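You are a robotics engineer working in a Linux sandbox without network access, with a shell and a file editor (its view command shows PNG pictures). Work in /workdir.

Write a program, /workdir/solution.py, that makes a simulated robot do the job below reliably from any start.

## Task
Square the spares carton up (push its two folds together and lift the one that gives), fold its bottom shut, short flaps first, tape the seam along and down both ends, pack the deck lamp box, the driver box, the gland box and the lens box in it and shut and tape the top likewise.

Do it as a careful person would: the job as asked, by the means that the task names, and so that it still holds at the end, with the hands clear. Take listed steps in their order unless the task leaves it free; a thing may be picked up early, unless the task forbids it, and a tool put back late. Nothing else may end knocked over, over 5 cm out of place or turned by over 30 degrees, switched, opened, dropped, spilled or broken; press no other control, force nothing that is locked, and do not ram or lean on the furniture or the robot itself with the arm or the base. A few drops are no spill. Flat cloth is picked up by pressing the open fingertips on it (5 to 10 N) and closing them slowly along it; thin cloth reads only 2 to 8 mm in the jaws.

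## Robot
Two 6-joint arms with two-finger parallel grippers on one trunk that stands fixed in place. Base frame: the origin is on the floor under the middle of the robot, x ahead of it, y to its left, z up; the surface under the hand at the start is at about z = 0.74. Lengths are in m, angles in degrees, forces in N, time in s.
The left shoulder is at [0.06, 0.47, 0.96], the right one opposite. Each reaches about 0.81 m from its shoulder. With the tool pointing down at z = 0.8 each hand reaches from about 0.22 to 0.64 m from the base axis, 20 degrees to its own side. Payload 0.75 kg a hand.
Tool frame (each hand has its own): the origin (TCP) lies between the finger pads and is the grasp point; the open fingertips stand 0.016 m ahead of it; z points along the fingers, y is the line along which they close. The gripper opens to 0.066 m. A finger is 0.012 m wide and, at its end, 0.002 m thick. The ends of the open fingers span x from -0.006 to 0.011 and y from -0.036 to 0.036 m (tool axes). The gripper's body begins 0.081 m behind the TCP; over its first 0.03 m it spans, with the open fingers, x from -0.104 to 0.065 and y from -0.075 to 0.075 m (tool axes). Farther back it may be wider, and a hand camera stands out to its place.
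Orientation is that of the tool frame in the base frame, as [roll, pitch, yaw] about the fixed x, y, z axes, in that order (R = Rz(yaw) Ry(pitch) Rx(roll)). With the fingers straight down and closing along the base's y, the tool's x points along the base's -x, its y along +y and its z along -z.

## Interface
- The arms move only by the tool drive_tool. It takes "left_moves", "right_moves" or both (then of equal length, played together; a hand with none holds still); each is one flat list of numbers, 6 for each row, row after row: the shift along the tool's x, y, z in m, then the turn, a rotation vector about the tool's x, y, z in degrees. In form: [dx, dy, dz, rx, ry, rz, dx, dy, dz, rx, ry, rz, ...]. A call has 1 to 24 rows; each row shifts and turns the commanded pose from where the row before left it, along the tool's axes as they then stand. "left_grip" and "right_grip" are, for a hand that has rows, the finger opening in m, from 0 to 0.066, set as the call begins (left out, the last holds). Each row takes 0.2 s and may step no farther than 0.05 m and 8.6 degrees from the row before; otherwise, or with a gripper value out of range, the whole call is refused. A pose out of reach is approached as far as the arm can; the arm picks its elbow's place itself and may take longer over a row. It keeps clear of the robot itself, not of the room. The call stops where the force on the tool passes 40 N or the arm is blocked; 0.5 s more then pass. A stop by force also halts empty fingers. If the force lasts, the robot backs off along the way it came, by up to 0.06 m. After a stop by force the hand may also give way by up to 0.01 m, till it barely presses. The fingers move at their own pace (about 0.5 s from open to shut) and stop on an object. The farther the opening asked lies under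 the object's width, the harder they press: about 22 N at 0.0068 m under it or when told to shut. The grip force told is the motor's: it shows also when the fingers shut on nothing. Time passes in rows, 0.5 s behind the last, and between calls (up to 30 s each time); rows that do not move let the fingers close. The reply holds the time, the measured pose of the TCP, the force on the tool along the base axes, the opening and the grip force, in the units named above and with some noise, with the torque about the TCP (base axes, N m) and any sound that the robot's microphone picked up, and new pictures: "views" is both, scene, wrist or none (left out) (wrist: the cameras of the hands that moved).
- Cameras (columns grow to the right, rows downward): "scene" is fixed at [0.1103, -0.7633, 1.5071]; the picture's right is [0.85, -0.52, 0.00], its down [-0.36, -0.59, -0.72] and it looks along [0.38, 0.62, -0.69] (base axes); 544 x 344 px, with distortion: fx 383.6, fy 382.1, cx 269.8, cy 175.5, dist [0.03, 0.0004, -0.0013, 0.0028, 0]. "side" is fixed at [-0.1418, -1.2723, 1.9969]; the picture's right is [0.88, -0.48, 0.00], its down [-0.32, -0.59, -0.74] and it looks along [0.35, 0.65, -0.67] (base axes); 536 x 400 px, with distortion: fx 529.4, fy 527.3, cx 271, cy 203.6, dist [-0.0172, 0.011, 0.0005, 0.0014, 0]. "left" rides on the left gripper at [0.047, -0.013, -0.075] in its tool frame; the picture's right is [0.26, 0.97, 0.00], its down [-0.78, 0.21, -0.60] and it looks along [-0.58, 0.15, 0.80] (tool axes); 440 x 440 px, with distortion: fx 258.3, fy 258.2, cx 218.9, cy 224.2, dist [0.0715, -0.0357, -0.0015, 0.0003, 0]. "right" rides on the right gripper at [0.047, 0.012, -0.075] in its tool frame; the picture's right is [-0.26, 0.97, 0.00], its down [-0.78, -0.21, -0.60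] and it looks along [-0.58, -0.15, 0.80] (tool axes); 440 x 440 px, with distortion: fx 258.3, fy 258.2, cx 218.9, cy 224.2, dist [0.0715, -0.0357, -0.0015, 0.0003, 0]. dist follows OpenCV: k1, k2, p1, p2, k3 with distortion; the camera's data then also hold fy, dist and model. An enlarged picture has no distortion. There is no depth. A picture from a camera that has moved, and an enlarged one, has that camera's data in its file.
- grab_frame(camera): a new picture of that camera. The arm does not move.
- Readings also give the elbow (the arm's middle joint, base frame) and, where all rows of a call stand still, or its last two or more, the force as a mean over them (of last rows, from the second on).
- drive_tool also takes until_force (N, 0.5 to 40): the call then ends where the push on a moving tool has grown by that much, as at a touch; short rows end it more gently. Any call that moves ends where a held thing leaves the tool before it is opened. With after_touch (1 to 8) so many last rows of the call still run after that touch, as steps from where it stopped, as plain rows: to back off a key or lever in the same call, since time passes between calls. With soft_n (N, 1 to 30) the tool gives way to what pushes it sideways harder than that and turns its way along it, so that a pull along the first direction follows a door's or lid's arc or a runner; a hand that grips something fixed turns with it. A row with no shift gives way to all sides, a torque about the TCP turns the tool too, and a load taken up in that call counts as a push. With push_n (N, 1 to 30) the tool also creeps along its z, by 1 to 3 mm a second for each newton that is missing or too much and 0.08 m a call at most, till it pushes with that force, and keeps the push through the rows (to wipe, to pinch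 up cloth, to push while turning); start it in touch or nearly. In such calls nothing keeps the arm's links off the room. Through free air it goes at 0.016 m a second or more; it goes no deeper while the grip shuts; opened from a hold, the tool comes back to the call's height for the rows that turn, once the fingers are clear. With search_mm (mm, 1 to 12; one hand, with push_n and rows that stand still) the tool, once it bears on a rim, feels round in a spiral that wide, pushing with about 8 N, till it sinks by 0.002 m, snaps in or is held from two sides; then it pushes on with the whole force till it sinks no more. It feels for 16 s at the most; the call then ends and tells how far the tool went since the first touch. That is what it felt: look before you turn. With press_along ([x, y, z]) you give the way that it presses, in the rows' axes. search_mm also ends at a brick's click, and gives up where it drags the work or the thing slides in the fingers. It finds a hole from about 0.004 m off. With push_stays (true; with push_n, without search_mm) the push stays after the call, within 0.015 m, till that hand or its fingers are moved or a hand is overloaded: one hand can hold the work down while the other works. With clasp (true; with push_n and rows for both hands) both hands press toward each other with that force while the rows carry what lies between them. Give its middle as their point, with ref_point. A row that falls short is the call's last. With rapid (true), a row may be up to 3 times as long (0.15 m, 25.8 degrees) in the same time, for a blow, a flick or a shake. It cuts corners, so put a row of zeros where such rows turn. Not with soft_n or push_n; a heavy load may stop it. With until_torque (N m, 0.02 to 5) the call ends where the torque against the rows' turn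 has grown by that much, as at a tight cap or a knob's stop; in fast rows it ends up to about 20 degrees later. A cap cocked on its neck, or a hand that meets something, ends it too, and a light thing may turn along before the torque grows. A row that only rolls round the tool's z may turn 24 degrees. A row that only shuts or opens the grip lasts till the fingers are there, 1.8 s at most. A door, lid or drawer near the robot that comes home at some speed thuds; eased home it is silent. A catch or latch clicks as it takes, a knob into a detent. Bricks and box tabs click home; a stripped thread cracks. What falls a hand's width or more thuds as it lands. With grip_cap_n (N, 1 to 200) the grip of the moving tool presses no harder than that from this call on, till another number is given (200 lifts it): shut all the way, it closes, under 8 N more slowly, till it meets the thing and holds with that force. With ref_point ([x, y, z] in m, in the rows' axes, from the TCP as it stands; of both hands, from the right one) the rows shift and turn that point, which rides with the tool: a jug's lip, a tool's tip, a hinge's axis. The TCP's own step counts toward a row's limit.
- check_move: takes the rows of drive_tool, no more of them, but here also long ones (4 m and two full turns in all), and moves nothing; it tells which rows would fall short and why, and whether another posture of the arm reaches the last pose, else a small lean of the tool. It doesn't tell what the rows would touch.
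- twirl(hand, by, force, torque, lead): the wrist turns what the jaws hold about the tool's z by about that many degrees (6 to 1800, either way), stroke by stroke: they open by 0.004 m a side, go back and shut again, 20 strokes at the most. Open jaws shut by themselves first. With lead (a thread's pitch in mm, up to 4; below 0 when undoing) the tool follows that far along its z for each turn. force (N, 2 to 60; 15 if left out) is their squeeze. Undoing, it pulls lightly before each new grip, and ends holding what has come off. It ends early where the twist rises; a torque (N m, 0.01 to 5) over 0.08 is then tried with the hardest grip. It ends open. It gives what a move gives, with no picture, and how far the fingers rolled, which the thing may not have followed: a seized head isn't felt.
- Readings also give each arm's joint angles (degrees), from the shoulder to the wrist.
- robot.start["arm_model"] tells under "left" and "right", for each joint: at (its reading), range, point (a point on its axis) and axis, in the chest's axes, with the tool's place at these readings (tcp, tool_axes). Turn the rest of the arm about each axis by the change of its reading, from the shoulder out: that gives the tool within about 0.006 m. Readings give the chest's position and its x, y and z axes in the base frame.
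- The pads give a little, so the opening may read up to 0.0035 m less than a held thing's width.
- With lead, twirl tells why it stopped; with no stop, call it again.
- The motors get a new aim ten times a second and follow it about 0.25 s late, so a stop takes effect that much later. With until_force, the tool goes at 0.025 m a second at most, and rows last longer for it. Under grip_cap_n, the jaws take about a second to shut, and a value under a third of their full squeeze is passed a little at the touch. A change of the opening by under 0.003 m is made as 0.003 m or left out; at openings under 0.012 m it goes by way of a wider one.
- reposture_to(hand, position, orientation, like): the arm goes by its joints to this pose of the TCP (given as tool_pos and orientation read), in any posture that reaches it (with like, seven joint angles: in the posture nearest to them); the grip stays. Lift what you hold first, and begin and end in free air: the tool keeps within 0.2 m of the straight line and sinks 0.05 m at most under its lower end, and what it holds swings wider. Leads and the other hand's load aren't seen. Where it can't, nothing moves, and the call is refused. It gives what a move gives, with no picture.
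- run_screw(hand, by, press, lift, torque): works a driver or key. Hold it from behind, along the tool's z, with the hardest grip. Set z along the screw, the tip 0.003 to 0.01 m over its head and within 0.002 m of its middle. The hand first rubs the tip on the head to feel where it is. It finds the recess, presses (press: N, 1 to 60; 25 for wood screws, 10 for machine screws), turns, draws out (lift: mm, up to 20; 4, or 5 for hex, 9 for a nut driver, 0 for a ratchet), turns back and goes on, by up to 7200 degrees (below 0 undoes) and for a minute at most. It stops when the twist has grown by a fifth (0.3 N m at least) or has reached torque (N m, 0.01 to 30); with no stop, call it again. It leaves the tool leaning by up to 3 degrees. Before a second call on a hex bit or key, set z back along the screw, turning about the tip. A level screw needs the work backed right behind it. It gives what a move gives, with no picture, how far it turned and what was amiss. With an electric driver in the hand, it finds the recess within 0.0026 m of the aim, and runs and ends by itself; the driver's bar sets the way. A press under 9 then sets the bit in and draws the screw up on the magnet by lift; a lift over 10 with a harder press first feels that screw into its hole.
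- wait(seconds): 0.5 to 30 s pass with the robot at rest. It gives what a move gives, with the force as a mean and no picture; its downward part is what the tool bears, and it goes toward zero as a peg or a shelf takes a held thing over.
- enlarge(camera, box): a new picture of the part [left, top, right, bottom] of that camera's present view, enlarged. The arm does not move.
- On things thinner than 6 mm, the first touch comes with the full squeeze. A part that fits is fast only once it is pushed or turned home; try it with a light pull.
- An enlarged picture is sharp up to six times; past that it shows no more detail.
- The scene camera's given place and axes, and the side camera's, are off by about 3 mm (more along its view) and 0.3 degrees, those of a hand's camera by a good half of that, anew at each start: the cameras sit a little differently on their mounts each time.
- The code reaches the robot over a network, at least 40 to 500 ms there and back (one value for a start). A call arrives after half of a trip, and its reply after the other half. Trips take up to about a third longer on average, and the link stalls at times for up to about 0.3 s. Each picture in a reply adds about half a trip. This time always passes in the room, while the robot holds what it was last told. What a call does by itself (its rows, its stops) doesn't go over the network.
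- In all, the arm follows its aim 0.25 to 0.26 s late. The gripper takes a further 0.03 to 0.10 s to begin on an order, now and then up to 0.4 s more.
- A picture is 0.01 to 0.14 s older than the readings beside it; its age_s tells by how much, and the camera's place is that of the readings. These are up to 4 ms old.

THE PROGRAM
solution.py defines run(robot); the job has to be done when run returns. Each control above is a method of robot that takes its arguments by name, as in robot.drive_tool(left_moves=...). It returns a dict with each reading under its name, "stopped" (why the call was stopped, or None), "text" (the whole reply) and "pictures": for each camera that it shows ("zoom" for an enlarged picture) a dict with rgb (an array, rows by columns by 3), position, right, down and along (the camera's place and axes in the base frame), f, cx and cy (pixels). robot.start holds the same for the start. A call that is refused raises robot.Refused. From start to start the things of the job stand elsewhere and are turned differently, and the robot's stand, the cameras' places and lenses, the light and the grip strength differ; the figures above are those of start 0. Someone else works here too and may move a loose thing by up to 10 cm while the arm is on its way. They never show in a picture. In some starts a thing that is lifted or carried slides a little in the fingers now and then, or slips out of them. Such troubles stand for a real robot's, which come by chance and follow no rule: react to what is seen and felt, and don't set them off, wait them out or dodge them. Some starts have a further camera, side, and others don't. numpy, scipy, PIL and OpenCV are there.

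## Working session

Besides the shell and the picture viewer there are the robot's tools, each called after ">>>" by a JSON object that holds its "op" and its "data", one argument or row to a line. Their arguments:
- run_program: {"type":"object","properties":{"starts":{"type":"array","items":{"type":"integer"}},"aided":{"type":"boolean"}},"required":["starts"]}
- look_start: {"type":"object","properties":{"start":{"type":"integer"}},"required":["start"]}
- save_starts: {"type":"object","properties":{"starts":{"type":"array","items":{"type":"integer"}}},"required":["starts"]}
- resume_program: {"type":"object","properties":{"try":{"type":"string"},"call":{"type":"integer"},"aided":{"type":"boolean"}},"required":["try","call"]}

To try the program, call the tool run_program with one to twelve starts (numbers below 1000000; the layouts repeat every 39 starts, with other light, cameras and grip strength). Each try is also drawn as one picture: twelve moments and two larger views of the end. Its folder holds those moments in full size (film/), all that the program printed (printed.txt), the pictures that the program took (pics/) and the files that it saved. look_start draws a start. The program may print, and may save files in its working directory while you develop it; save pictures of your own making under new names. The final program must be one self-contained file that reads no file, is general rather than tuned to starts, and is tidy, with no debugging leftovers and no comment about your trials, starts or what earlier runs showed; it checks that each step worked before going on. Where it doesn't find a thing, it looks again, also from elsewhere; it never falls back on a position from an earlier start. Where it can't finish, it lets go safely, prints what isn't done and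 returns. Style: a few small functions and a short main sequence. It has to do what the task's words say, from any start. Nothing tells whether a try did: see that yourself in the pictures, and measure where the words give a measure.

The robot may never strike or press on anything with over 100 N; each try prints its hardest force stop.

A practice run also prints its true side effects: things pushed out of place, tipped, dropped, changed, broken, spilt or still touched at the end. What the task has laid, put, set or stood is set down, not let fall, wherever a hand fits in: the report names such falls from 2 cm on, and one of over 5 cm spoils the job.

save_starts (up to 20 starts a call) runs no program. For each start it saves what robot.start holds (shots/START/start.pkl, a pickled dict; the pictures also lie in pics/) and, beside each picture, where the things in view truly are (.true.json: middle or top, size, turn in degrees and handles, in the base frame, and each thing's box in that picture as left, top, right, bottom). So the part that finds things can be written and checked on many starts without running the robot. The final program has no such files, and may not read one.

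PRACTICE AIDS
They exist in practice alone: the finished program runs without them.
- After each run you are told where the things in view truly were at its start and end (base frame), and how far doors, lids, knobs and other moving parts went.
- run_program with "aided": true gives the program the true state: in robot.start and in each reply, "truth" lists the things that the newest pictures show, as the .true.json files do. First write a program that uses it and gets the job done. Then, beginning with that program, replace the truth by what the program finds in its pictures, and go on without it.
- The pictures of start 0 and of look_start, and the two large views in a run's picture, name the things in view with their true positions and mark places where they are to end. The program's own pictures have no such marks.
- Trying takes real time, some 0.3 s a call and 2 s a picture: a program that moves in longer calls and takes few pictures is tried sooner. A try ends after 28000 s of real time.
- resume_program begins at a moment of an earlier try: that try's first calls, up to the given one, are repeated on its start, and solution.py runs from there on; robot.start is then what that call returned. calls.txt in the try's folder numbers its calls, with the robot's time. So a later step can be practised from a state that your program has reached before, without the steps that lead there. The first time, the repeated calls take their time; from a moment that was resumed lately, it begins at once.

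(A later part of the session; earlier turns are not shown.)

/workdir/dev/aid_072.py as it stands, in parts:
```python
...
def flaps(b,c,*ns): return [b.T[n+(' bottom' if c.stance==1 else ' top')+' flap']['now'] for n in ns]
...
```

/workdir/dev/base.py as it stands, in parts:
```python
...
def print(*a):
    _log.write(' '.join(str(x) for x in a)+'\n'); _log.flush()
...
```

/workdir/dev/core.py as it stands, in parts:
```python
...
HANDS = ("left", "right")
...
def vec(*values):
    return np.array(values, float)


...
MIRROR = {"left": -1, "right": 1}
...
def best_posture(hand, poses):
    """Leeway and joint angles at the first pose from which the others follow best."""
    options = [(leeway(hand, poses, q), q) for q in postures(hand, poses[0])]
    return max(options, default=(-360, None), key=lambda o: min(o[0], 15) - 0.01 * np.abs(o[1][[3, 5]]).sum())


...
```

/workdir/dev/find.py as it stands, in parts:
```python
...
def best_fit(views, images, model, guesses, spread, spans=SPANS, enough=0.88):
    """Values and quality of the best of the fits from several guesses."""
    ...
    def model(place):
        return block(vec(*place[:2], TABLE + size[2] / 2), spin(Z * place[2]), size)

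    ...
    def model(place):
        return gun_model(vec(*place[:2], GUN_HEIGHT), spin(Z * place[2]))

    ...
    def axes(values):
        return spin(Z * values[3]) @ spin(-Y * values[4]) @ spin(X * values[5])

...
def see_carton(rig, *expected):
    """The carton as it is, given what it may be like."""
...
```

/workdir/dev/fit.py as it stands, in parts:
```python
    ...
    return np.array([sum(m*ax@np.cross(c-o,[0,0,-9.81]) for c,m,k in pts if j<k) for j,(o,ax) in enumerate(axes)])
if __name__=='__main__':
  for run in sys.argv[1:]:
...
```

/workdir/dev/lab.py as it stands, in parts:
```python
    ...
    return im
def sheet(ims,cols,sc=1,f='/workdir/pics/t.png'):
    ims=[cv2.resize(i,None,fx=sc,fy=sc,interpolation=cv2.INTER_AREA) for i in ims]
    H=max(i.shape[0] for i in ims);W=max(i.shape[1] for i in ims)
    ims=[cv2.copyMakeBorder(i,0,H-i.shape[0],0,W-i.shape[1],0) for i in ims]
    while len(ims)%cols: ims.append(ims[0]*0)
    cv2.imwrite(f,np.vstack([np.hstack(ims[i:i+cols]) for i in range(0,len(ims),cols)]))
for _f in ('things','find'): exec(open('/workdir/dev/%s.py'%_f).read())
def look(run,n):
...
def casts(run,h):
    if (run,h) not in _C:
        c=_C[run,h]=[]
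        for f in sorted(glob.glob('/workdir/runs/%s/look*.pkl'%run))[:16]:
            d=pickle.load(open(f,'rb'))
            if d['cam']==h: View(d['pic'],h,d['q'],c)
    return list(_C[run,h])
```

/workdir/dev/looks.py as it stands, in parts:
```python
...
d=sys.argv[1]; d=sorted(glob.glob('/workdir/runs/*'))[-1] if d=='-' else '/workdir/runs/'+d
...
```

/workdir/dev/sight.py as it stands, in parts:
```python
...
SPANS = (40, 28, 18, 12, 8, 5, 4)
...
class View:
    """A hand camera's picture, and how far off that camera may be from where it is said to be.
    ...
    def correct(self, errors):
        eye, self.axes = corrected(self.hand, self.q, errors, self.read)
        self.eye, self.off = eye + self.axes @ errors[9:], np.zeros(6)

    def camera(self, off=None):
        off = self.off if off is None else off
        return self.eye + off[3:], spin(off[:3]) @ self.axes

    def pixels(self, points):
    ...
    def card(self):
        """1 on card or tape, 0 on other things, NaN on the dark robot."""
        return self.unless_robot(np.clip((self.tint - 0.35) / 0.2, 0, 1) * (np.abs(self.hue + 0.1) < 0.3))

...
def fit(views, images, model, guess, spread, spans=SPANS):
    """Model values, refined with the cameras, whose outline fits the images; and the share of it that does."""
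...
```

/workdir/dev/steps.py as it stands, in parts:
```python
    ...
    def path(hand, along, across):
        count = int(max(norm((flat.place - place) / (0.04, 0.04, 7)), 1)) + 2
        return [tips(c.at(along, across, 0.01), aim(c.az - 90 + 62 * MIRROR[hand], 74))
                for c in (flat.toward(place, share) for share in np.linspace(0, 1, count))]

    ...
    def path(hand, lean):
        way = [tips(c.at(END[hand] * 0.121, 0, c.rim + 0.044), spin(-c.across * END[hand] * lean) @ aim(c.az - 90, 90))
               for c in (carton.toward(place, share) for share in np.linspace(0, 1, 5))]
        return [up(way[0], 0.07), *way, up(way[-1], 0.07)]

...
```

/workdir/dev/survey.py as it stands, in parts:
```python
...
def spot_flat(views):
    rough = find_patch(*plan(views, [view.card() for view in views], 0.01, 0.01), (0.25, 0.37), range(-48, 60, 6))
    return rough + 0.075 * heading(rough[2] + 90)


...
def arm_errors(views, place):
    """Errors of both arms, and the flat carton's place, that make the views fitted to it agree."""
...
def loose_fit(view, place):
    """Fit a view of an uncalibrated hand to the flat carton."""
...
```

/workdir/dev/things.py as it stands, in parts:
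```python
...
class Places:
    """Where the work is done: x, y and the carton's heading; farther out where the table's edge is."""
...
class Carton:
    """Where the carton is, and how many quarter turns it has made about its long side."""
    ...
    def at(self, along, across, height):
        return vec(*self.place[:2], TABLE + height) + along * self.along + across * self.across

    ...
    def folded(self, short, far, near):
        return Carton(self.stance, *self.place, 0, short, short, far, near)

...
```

```bash
cd /workdir/runs/093_start1040; ls; ls pics | head -20; ls pics | wc -l; tail -30 calls.txt | cut -c1-200; cat pics/$(ls pics | grep json | tail -1) | head -c 900
```

```text
calls.txt
film
film.png
pics
printed.txt
solution.py
000_left.json
000_left.png
000_right.json
000_right.png
000_scene.json
000_scene.png
000_side.json
000_side.png
005_right.json
005_right.png
007_right.json
007_right.png
010_right.json
010_right.png
012_right.json
012_right.png
015_right.json
015_right.png
017_right.json
017_right.png
102
216 440.0 s drive_tool
217 440.2 s grab_frame
218 440.5 s grab_frame
219 445.0 s drive_tool
220 446.1 s drive_tool
221 450.1 s drive_tool
222 451.5 s drive_tool
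223 452.4 s drive_tool
224 453.6 s drive_tool
225 464.2 s wait
226 466.1 s drive_tool
227 467.6 s drive_tool
228 470.4 s drive_tool
229 472.1 s drive_tool
230 472.2 s grab_frame
231 472.5 s grab_frame
232 476.8 s drive_tool
233 477.9 s drive_tool
234 481.9 s drive_tool
235 483.2 s drive_tool
236 484.3 s drive_tool
237 495.0 s wait
238 496.9 s drive_tool
239 498.5 s drive_tool
240 501.2 s drive_tool
241 502.9 s drive_tool
242 503.1 s grab_frame
243 503.3 s grab_frame
244 506.1 s drive_tool
245 507.4 s drive_tool
{"position": [0.1609, -0.3792, 1.1688], "right": [-0.7441, 0.6587, 0.1114], "down": [0.6208, 0.6202, 0.4795], "along": [0.2468, 0.426, -0.8704], "f": 258.3, "cx": 218.9, "cy": 224.2, "fy": 258.2, "dist": [0.0715, -0.0357, -0.0015, 0.0003, 0], "model": "radial", "age_s": 0.043}
```

View /workdir/runs/093_start1040/film.png

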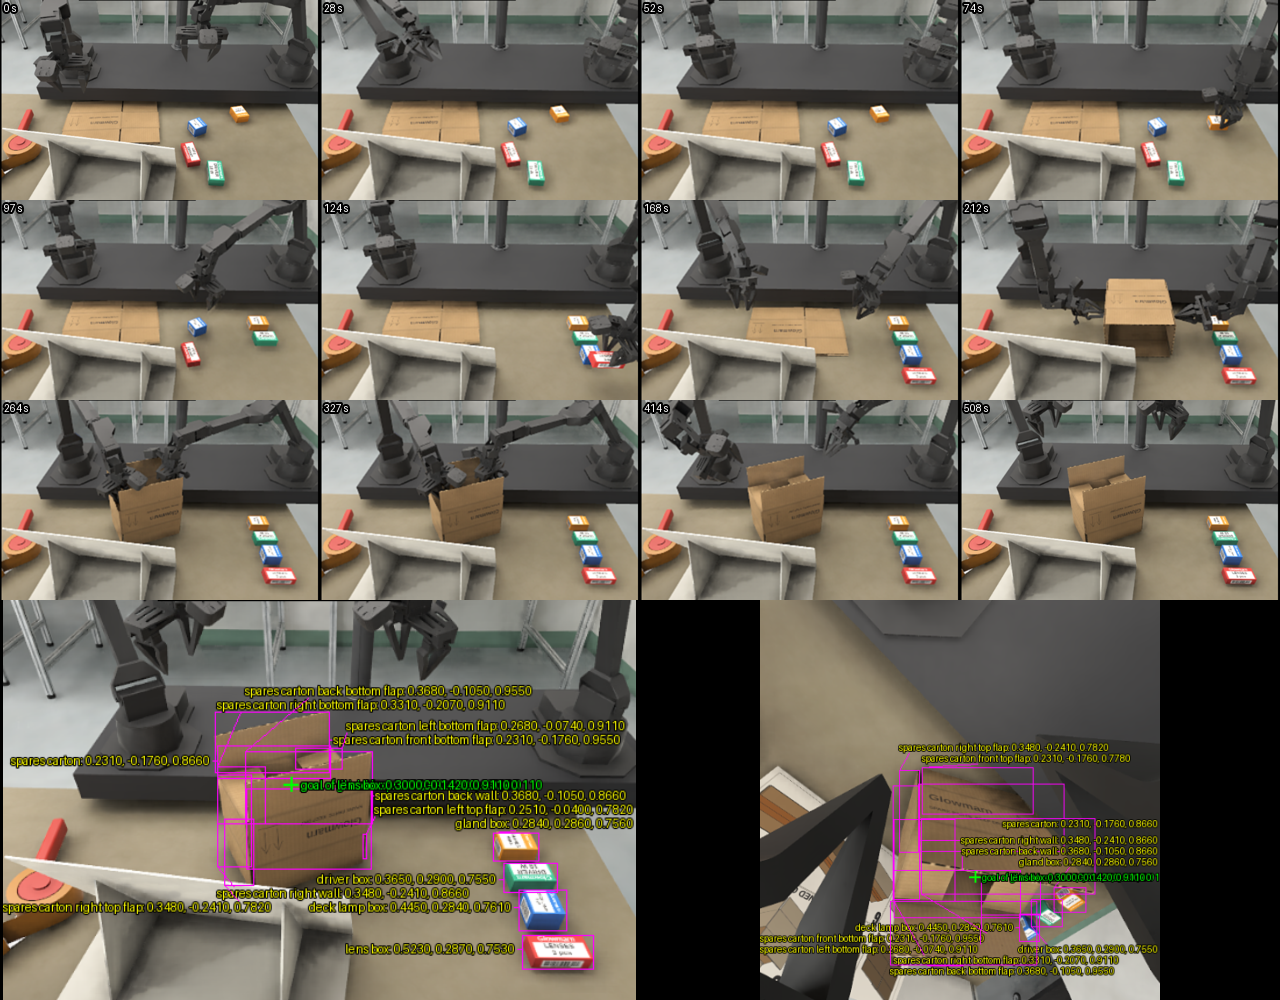

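```bash
cd /workdir; cat dev/lab.py; cat dev/looks.py; cat > /tmp/ua.py <<'E'
import sys,json,glob
for f in ('core','sight','survey','things','find','steps','job'): exec(open('/workdir/dev/%s.py'%f).read())
np.set_printoptions(precision=3,suppress=True,linewidth=170)
def load(run,n):
    f=glob.glob('/workdir/runs/%s/pics/%03d_*.json'%(run,n))[0]; d=json.load(open(f)); d['rgb']=cv2.imread(f[:-4]+'png')[:,:,::-1]
    return View(d,f[:-5].split('_')[-1],None,[]),d
def nums(run): return sorted(int(f.split('/')[-1][:3]) for f in glob.glob('/workdir/runs/%s/pics/*.json'%run) if f.split('/')[-1][:3]!='000')
def draw(v,d,panels,col=(0,255,0),im=None):
    im=np.ascontiguousarray(d['rgb'][:,:,::-1]) if im is None else im
    for p in panels:
        u,w=v.pixels(p); cv2.polylines(im,[np.column_stack([u,w]).round().astype(np.int32)],True,col,1,cv2.LINE_AA)
    return im
def sheet(run,ns,cols=4,sc=0.7):
    ims=[]
    for n in ns:
        im=np.ascontiguousarray(load(run,n)[1]['rgb'][:,:,::-1]); im=cv2.resize(im,None,fx=sc,fy=sc); cv2.putText(im,str(n),(3,14),0,0.5,(0,255,255),1); ims.append(im)
    ims+=[ims[0]*0]*(-len(ims)%cols)
    cv2.imwrite('/workdir/pics/t.png',np.vstack([np.hstack(ims[i:i+cols]) for i in range(0,len(ims),cols)]))
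if __name__=='__main__':
    run=sys.argv[1]; N=nums(run); ns=eval(sys.argv[2]); print(ns); sheet(run,ns,*[eval(a) for a in sys.argv[3:]])
E
for s in 1040 1036 1014 1021 1052 1050; do python3 -c "
exec(open('/tmp/ua.py').read().split('if __name')[0]); print($s,nums('093_start$s')[13:])"; done; ls runs/093_start1040/pics/*.true.json 2>/dev/null | head -3
```

```text
import sys,pickle,json,glob
exec(open('/workdir/dev/core.py').read()); exec(open('/workdir/dev/sight.py').read()); exec(open('/workdir/dev/survey.py').read()); sys.path.insert(0,'/workdir/dev'); from lay import things
np.set_printoptions(precision=3,suppress=True,linewidth=170)
def draw(view,panels,col=(0,255,0),im=None):
    if im is None: im=np.clip(view.rgb[:,:,::-1],0,255).astype(np.uint8).copy()
    u,v=view.pixels(edge_points(panels,40)[0])
    for a,b in zip(u,v):
        if 0<=a<im.shape[1]-1 and 0<=b<im.shape[0]-1: im[int(round(b)),int(round(a))]=col
    return im
def sheet(ims,cols,sc=1,f='/workdir/pics/t.png'):
    ims=[cv2.resize(i,None,fx=sc,fy=sc,interpolation=cv2.INTER_AREA) for i in ims]
    H=max(i.shape[0] for i in ims);W=max(i.shape[1] for i in ims)
    ims=[cv2.copyMakeBorder(i,0,H-i.shape[0],0,W-i.shape[1],0) for i in ims]
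    while len(ims)%cols: ims.append(ims[0]*0)
    cv2.imwrite(f,np.vstack([np.hstack(ims[i:i+cols]) for i in range(0,len(ims),cols)]))
for _f in ('things','find'): exec(open('/workdir/dev/%s.py'%_f).read())
def look(run,n):
    d=pickle.load(open('/workdir/runs/%s/look%03d.pkl'%(run,n),'rb')); v=None
    if d['q'] is not None: v=View(d['pic'],d['cam'],d['q'],casts(run,d['cam'])); v.correct(d['errors'])
    return v,d
def mm(v): return str(np.round(np.array(v)*1e3).astype(int).tolist()).replace(' ','')
def logged(pat,runs='0[7-9]*'):
    import re
    for f in sorted(glob.glob('/workdir/runs/%s/log.txt'%runs)):
        for l in open(f):
            m=re.search(pat+r'#(\d+)',l)
            if m: yield f.split('/')[-2],int(m.group(1)),l.strip()

_C={}
def casts(run,h):
    if (run,h) not in _C:
        c=_C[run,h]=[]
        for f in sorted(glob.glob('/workdir/runs/%s/look*.pkl'%run))[:16]:
            d=pickle.load(open(f,'rb'))
            if d['cam']==h: View(d['pic'],h,d['q'],c)
    return list(_C[run,h])
import sys,pickle,glob,cv2,numpy as np
exec(open('/workdir/dev/lab.py').read().replace("import sys,pickle,json,glob","import json"))
d=sys.argv[1]; d=sorted(glob.glob('/workdir/runs/*'))[-1] if d=='-' else '/workdir/runs/'+d
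fs=sorted(glob.glob(d+'/look*.pkl'))
if len(sys.argv)==2: print([(f[-7:-4],pickle.load(open(f,'rb'))['cam'][0]) for f in fs]); sys.exit()
sheet([pickle.load(open(d+'/look%03d.pkl'%int(n),'rb'))['pic']['rgb'][:,:,::-1].copy() for n in sys.argv[4:]],int(sys.argv[2]),float(sys.argv[3]))
1040 [40, 43, 46, 59, 73, 85, 98, 100, 104, 105, 124, 125, 146, 147, 161, 162, 171, 172, 189, 190, 205, 206, 219, 220, 232, 233, 245, 246, 259, 260, 273, 274, 286, 287]
1036 [41, 44, 46, 60, 73, 87, 89, 93, 94, 110, 111, 133, 134, 149, 150, 159, 160, 174, 175, 188, 189, 202, 203, 215, 216, 229, 230, 242, 243, 256, 257, 270, 271]
1014 [40, 43, 45, 57, 68, 86, 89, 91, 102, 105, 107, 108, 128, 129, 146, 148, 167, 168, 183, 184, 193, 194, 208, 209, 233, 234, 255, 256, 277, 278, 302, 303, 313, 314, 334, 335, 356, 357, 377, 378]
1021 [40, 42, 44, 56, 67, 86, 88, 97, 100, 102, 114, 116, 120, 121, 143, 144, 164, 165, 180, 181, 190, 191, 205, 206, 232, 233, 255, 256, 266, 267, 269, 271, 286, 292, 303, 305, 342, 345, 346, 348, 349, 362, 363, 376, 377, 386, 387, 390, 392, 404, 405, 408, 410, 424, 425, 428, 430, 441, 442, 445, 448, 459, 460, 463, 465, 478, 479, 482, 490, 491, 507, 508, 540, 541, 551, 552, 561, 562, 571, 572, 582, 583, 592, 593, 602, 603]
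1052 [41, 43, 45, 48, 69, 71, 74, 76, 93, 96, 113, 116, 118, 129, 131, 134, 136, 157, 158, 173, 174, 194, 195, 209, 210, 219, 220, 233, 234, 258, 259, 284, 285, 287, 289, 305, 311, 313, 320, 323, 334, 336, 370, 373, 374, 376, 377, 390, 391, 404, 405, 413, 414, 417, 420, 431, 432, 435, 437, 450, 451, 454, 456, 468, 469, 472, 474, 486, 487, 491, 499, 500, 515, 516, 539, 540, 566, 567, 569, 571, 586, 591, 599, 601, 611, 646, 649, 650, 652, 653, 663, 664, 673, 674, 683, 684, 694, 695, 704, 705, 714, 715]
1050 [39, 42, 44, 47, 58, 72, 85, 97, 99, 103, 104, 122, 123, 137, 138, 157, 159, 173, 174, 183, 184, 198, 199, 223, 224, 250, 251, 253, 255, 269, 276, 278, 288, 290, 324, 327, 328, 330, 331, 344, 345, 358, 359, 368, 369, 372, 374, 388, 389, 392, 394, 407, 408, 411, 413, 415, 417, 427, 429, 431, 434, 444, 446, 448, 450, 461, 463, 471, 473, 475, 477, 479, 481, 483, 485, 488, 490, 493, 495, 510, 511, 520, 521, 524, 526, 543, 544, 546, 547, 549, 550]
```

```bash
cd /workdir; cat > /tmp/u1.py <<'E'
exec(open('/tmp/ua.py').read().split('if __name')[0])
def pair(run,n,true):
    vs=[load(run,k) for k in (n,n+1)]
    for v,d in vs:
        v.doubt=np.repeat((3,0.01),3); q=fit([v],[v.card()],lambda x:true.model(),vec(0.),vec(1e-6))[1]
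        v.eye,v.axes=v.camera(); v.off=np.zeros(6); v.doubt=np.repeat((0.4,0.003),3)
    return vs
if __name__=='__main__':
  ims=[]
  for run,n,true in (('093_start1040',286,Carton(1,0.2995,-0.1405,115.8,0,90,90,0,0)),('093_start1036',270,Carton(1,0.362,-0.1245,127.5,0,90,90,0,0)),('093_start1014',377,Carton(1,0.3645,-0.1245,122.2,0,90,90,52,53))):
    vs=pair(run,n,true); views=[v for v,d in vs]; images=[v.card() for v in views]
    for g in (true.folded(88,*true.flaps[2:]),true.folded(40,*true.flaps[2:]),true.folded(88,25,true.flaps[3]),true.folded(88,0,true.flaps[3])):
        values,q=best_fit(views,images,lambda x:Carton(1,*x).model(),[vec(*g.place,0,*g.flaps)],vec(0.03,0.03,10,2,6,6,12,12)); print(run,g.flaps,values,q)
    ims.append(np.hstack([draw(v,d,true.model()) for v,d in vs]+[np.repeat((np.nan_to_num(i,nan=0.3)*255).astype(np.uint8)[...,None],3,2) for i in images]))
  cv2.imwrite('pics/t.png',cv2.resize(np.vstack(ims),None,fx=0.8,fy=0.8))
E
python3 /tmp/u1.py
```

```text
093_start1040 (88, 88, 0, 0) [  0.301  -0.142 115.191   1.515  88.     88.     -2.571  -1.308] 0.8506694772327933
093_start1040 (40, 40, 0, 0) [  0.3    -0.141 115.287   1.558  47.322  38.28   -1.913  -0.056] 0.8796649401048688
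093_start1040 (88, 88, 25, 0) [  0.302  -0.142 115.212   1.46   88.     88.     -2.297  -1.395] 0.8513526075777177
093_start1040 (88, 88, 0, 0) [  0.301  -0.142 115.191   1.515  88.     88.     -2.571  -1.308] 0.8506694772327933
093_start1036 (88, 88, 0, 0) [  0.362  -0.126 127.124   1.491  88.     88.     -1.842  -1.838] 0.8965657142307598
093_start1036 (40, 40, 0, 0) [  0.362  -0.126 127.138   1.484  40.367  56.302  -1.923  -2.096] 0.8955045800447918
093_start1036 (88, 88, 25, 0) [  0.362  -0.126 127.127   1.472  88.     88.     -1.686  -1.874] 0.896589676279813
093_start1036 (88, 88, 0, 0) [  0.362  -0.126 127.124   1.491  88.     88.     -1.842  -1.838] 0.8965657142307598
093_start1014 (88, 88, 52, 53) [  0.366  -0.124 122.252  -1.146  86.13   88.     51.702  29.242] 0.8933651056154144
093_start1014 (40, 40, 52, 53) [  0.366  -0.124 122.202  -1.158  48.299  47.067  51.401  29.556] 0.8062618317209416
093_start1014 (88, 88, 25, 53) [  0.366  -0.124 122.234  -1.175  88.     88.     49.902  29.513] 0.9007346566575705
093_start1014 (88, 88, 0, 53) [  0.366  -0.124 122.226  -1.175  88.     88.     49.81   29.539] 0.8974401477809487
```

View /workdir/pics/t.png

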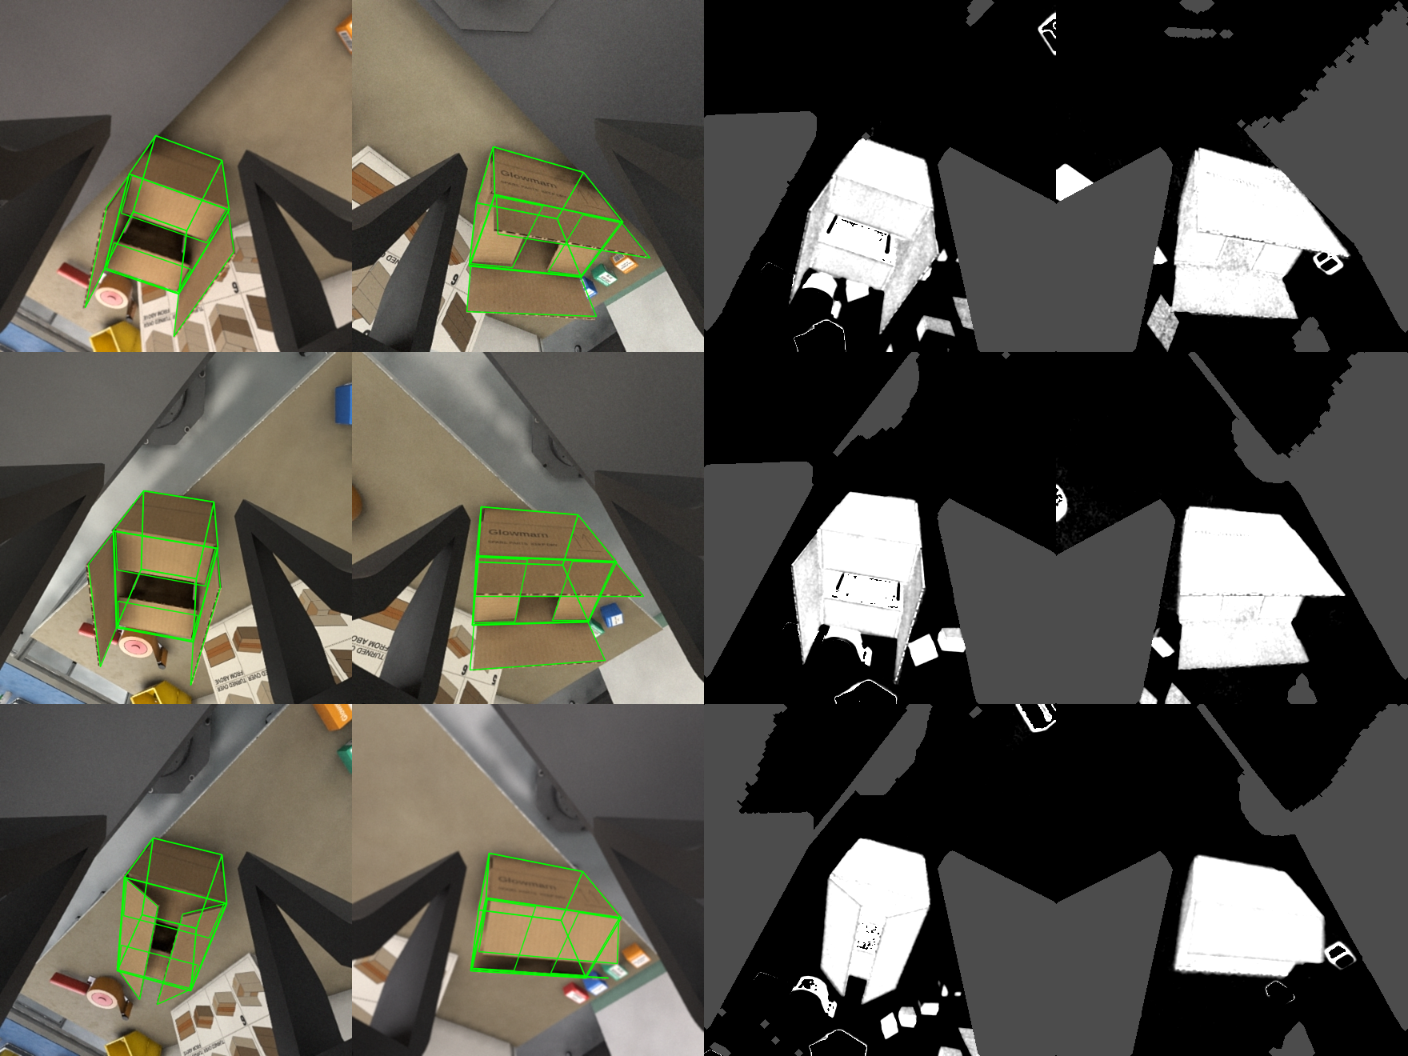

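```bash
cd /workdir; cat > /tmp/u2.py <<'E'
exec(open('/tmp/u1.py').read().split("if __name__=='__main__':\n  ims")[0])
run,n,true=('093_start1014',377,Carton(1,0.3645,-0.1245,122.2,0,90,90,52,53))
vs=pair(run,n,true); views=[v for v,d in vs]; images=[v.card() for v in views]; ims=[]
for spans,sp in ((SPANS,12),(SPANS,0.5),((8,5,4),12)):
    V=[copy.copy(v) for v in views]
    values,q=fit(V,images,lambda x:Carton(1,*x).model(),vec(*true.place,0,*true.flaps),vec(0.03,0.03,10,2,6,6,sp,sp),spans); print(values,q)
    ims.append(np.hstack([cv2.resize(draw(v,d,Carton(1,*values).model()[6:])[150:400,x:x+200],None,fx=2,fy=2,interpolation=cv2.INTER_CUBIC) for v,(_,d),x in zip(V,vs,(100,140))]))
cv2.imwrite('pics/t.png',np.vstack(ims[:2]))
E
python3 /tmp/u2.py
```

```text
[  0.366  -0.124 122.257  -1.154  90.     90.     51.706  29.257] 0.892471224521585
[  0.366  -0.124 122.223  -1.311  90.     90.     51.98   52.984] 0.9333404405435883
[  0.366  -0.124 122.23   -1.296  90.     90.     51.674  52.52 ] 0.9333374918844427
```

View /workdir/pics/t.png

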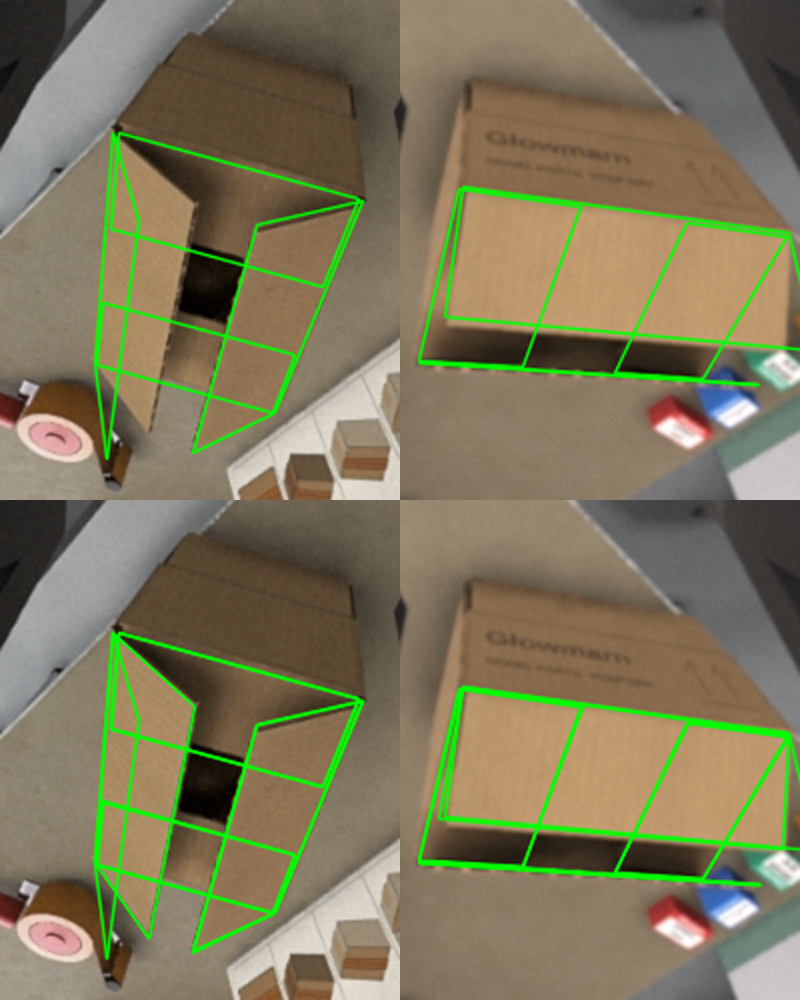

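```bash
cd /workdir; sed -i 's/im=np.ascontiguousarray(d\[.rgb.\]\[:,:,::-1\]) if/im=d["rgb"][:,:,::-1].copy() if/' /tmp/ua.py; python3 /tmp/ua.py 093_start1021 "[490,491,507,508,540,541,551,552,561,562,602,603]" 4 0.75; awk '$1>=440' runs/093_start1021/calls.txt | tr '\n' ';' | sed 's/drive_tool/d/g; s/grab_frame/G/g; s/ s / /g' | cut -c1-2500
```

```text
[490, 491, 507, 508, 540, 541, 551, 552, 561, 562, 602, 603]
440 758.6 d;441 759.4 d;442 760.1 d;443 761.2 d;444 762.0 d;445 762.7 d;446 773.3 wait;447 775.2 d;448 776.7 d;449 779.3 d;450 780.8 d;451 780.9 G;452 781.0 G;453 785.6 reposture_to;454 788.2 d;455 789.3 d;456 790.3 d;457 791.2 d;458 792.0 d;459 793.0 d;460 793.7 d;461 794.7 d;462 795.4 d;463 796.2 d;464 797.0 d;465 797.7 d;466 798.5 d;467 799.2 d;468 800.0 d;469 800.8 d;470 801.5 d;471 802.3 d;472 803.1 d;473 803.8 d;474 804.6 d;475 805.3 d;476 806.1 d;477 814.6 wait;478 816.4 d;479 817.8 d;480 821.6 reposture_to;481 824.1 d;482 825.9 d;483 826.0 G;484 826.0 G;485 831.1 d;486 832.7 d;487 833.9 d;488 835.9 d;489 837.4 d;490 838.8 d;491 841.1 d;492 842.7 d;493 842.8 G;494 842.9 G;495 846.0 d;496 847.6 d;497 848.7 d;498 851.9 d;499 853.5 d;500 854.9 d;501 857.2 d;502 858.8 d;503 858.8 G;504 858.9 G;505 862.2 d;506 863.7 d;507 864.9 d;508 868.3 d;509 870.0 d;510 871.3 d;511 873.7 d;512 875.2 d;513 875.3 G;514 875.4 G;515 879.7 d;516 881.4 d;517 882.6 d;518 885.7 d;519 887.3 d;520 888.7 d;521 891.0 d;522 892.6 d;523 892.6 G;524 892.8 G;525 896.6 d;526 898.2 d;527 899.4 d;528 902.5 d;529 904.1 d;530 905.5 d;531 907.8 d;532 909.4 d;533 909.5 G;534 909.5 G;535 913.4 d;536 915.0 d;537 916.4 d;538 919.6 d;539 921.1 d;540 922.5 d;541 924.9 d;542 926.5 d;543 926.5 G;544 926.6 G;545 928.9 d;546 930.0 d;
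```

View /workdir/pics/t.png

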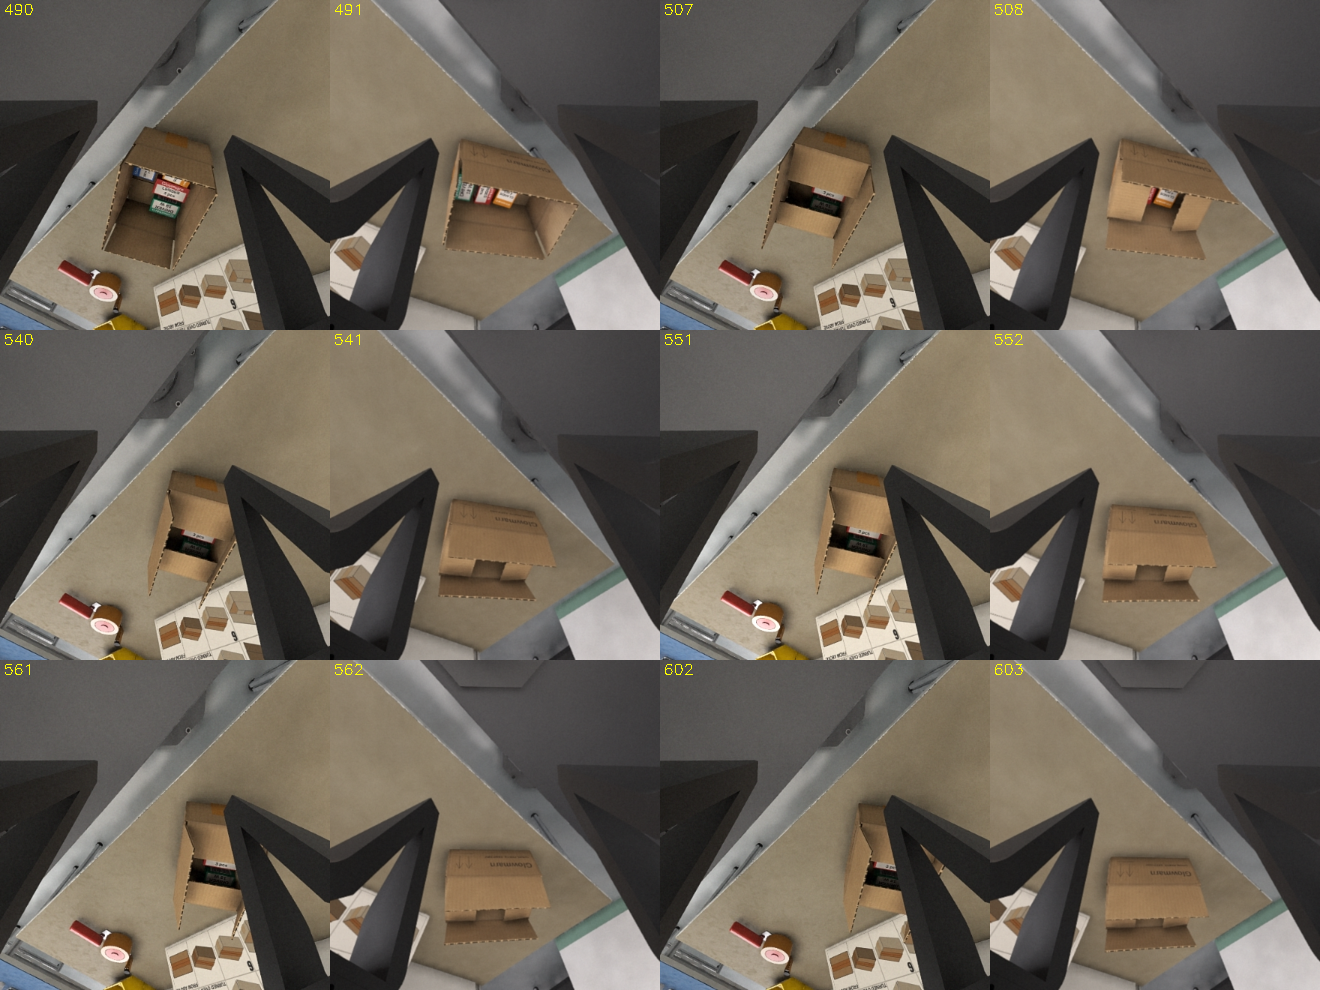

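```bash
cd /workdir; cat > /tmp/ub.py <<'E'
exec(open('/tmp/ua.py').read().split('if __name')[0])
import pickle,os
MOUNT={'left':np.column_stack([(0.26,0.97,0),(-0.78,0.21,-0.60),(-0.58,0.15,0.80)]),'right':np.column_stack([(-0.26,0.97,0),(-0.78,-0.21,-0.60),(-0.58,-0.15,0.80)])}
MOUNT={h:Rotation.from_matrix(m).as_matrix() for h,m in MOUNT.items()}
class Run:
    def __init__(s,run):
        s.run=run; s.N=nums(run); s.casts={h:[] for h in HANDS}; s.err=None; f='/tmp/cal_%s.pkl'%run
        views=[s.view(n) for n in s.N[:13]]
        if os.path.exists(f): s.err=pickle.load(open(f,'rb')); return
        place=spot_flat(views[:1]); good=[v for v in views[1:] if loose_fit(v,place)>0.85]
        l,r,place,ag=arm_errors(good,place); s.err={'left':l,'right':r}; pickle.dump(s.err,open(f,'wb')); print('cal',place,ag.sum(),l,r)
    def view(s,n):
        v,d=load(s.run,n); h=v.hand; R=v.axes@MOUNT[h].T; R=Rotation.from_matrix(R).as_matrix(); p=v.eye-R@vec(0.047,0.012*MIRROR[h],-0.075)
        v=View(d,h,best_posture(h,[(p,R)])[1],s.casts[h]); v.d=d
        if s.err: v.correct(s.err[h])
        return v
    def see(s,n,*exp):
        global views_from_both_sides
        s.vs=[s.view(n),s.view(n+1)]
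        views_from_both_sides=lambda rig,t:[s.vs]
        return see_carton(None,*exp)
    def show(s,c): return np.hstack([draw(v,v.d,c.model()) for v in s.vs])
def tell(c): return '%d %s %.1f sh%.1f %s'%(c.stance,np.round(c.place[:2]*1e3),c.az,c.shear,np.round(c.flaps))
def grid(ims,cols,sc):
    ims=ims+[ims[0]*0]*(-len(ims)%cols)
    cv2.imwrite('/workdir/pics/t.png',cv2.resize(np.vstack([np.hstack(ims[i:i+cols]) for i in range(0,len(ims),cols)]),None,fx=sc,fy=sc,interpolation=cv2.INTER_AREA))
E
cat > /tmp/u3.py <<'E'
exec(open('/tmp/ub.py').read())
r=Run('093_start1021'); P=Places(0.25); ims=[]
c=r.see(490,Carton(3,*P.taping)); print(tell(c))
c=r.see(507,c.folded(88,0,0),c.folded(40,0,0)); print(tell(c))
c=r.see(540,c.folded(88,0,0),c.folded(88,0,25)); print(tell(c)); ims.append(r.show(c))
for n in (551,561,571,582,592,602):
    c=r.see(n,Carton(3,*P.taping,0,*c.flaps),c); print(n,tell(c)); ims.append(r.show(c))
grid(ims[:6],2,0.75)
r=Run('093_start1052'); P=Places(0.21); print()
c=r.see(499,Carton(3,*P.taping)); print(tell(c))
c=r.see(515,c.folded(88,0,0),c.folded(40,0,0)); print(tell(c))
c=r.see(539,c.folded(88,0,50)); print(tell(c))
c=r.see(566,c.folded(88,50,50)); print(tell(c))
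c=r.see(649,c.folded(88,90,90),c.folded(88,48,48)); print(tell(c))
for n in (663,673,683,694,704,714):
    c=r.see(n,Carton(3,*P.taping,0,*c.flaps),c); print(n,tell(c))
E
python3 /tmp/u3.py
```

```text
cal [ 0.498 -0.291 15.495] 12 [ 0.229  0.305  0.026 -2.245  2.316  2.519  0.001 -0.004  0.     0.     0.003  0.001] [ 0.655 -0.063 -0.012 -0.635 -0.556  1.938 -0.001  0.004 -0.001 -0.001  0.     0.   ]
3 [ 352. -129.] 116.9 sh3.0 [ 1.  4. -1. -0.]
3 [ 355. -129.] 116.9 sh3.1 [88. 88. -2. -1.]
3 [424. -95.] 121.2 sh0.2 [88. 88. 19. 14.]
551 3 [423. -87.] 125.1 sh-0.5 [88. 88. 19. 14.]
561 3 [434. -90.] 129.5 sh-0.3 [88. 88. 19. 14.]
571 3 [443. -84.] 128.4 sh-0.1 [88. 88. 19. 14.]
582 3 [445. -81.] 128.2 sh-0.2 [88. 88. 19. 14.]
592 3 [449. -78.] 127.4 sh-0.1 [88. 88. 19. 14.]
602 3 [453. -74.] 128.6 sh-0.1 [88. 88. 19. 14.]
cal [  0.398  -0.302 -19.702] 12 [-0.254 -0.009 -0.196  0.791 -0.551  4.226 -0.001 -0.    -0.002  0.002  0.001  0.   ] [-1.109  0.362 -0.062  0.783  0.441 -3.399  0.001 -0.     0.004  0.001 -0.001 -0.001]

3 [ 319. -146.] 112.6 sh2.1 [3. 6. 0. 2.]
3 [ 321. -152.] 112.2 sh1.7 [88. 88. -2.  1.]
3 [ 328. -150.] 112.1 sh2.4 [88. 88. -0. 54.]
3 [ 327. -150.] 112.6 sh2.2 [88. 88. 53. 55.]
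3 [ 333. -119.] 104.6 sh2.6 [88. 88. 81. 80.]
663 3 [ 341. -140.] 110.4 sh2.6 [88. 88. 87. 86.]
673 3 [ 348. -126.] 121.4 sh1.3 [86. 86. 87. 86.]
683 3 [ 353. -152.] 113.3 sh2.2 [85. 85. 87. 86.]
694 3 [ 351. -148.] 113.3 sh2.1 [84. 85. 87. 86.]
704 3 [ 350. -146.] 114.3 sh2.6 [84. 85. 87. 86.]
714 3 [ 350. -146.] 114.3 sh2.7 [84. 85. 87. 85.]
```

View /workdir/pics/t.png

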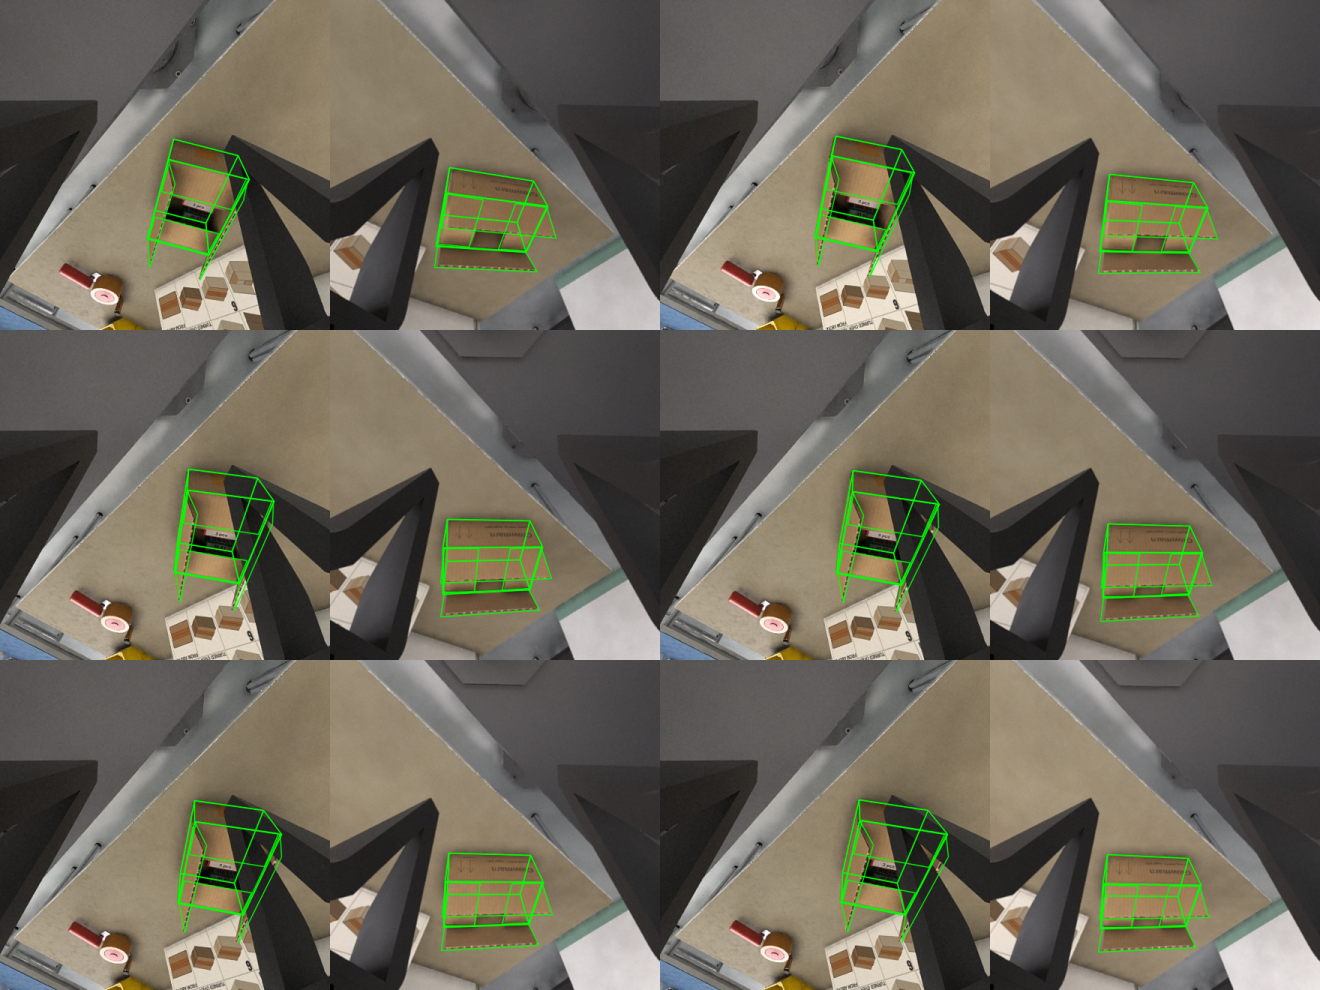

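```bash
cd /workdir; cat > /tmp/u4.py <<'E'
exec(open('/tmp/ub.py').read())
ims=[]
for run,e,n0,n in (('093_start1021',0.25,490,507),('093_start1052',0.21,499,515)):
    r=Run(run); P=Places(e)
    c=r.see(n0,Carton(3,*P.taping)); c=r.see(n,c.folded(88,0,0))
    row=[]
    for v in r.vs:
        u,w=v.pixels(c.at(0,0,0.12)); x,y=int(u)-100,int(w)-100; K=3.5
        im=cv2.resize(v.d['rgb'][y:y+200,x:x+200,::-1],None,fx=K,fy=K,interpolation=cv2.INTER_CUBIC)
        for a,col in ((90,(0,255,0)),(80,(0,255,255)),(70,(0,0,255))):
            for p in Carton(3,*c.place,c.shear,a,a,0,0).model()[6:8]:
                u,w=v.pixels(p[2:]); 
                for q in zip(u,w): cv2.circle(im,(int((q[0]-x+0.5)*K),int((q[1]-y+0.5)*K)),2,col,-1)
        row.append(im)
    ims.append(np.hstack(row))
grid(ims,1,1)
E
python3 /tmp/u4.py; grep -n "" runs/093_start1021/calls.txt | sed -n '436,447p'
```

```text
436:436 747.6 s grab_frame
437:437 751.9 s drive_tool
438:438 753.4 s drive_tool
439:439 757.3 s drive_tool
440:440 758.6 s drive_tool
441:441 759.4 s drive_tool
442:442 760.1 s drive_tool
443:443 761.2 s drive_tool
444:444 762.0 s drive_tool
445:445 762.7 s drive_tool
446:446 773.3 s wait
447:447 775.2 s drive_tool
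```

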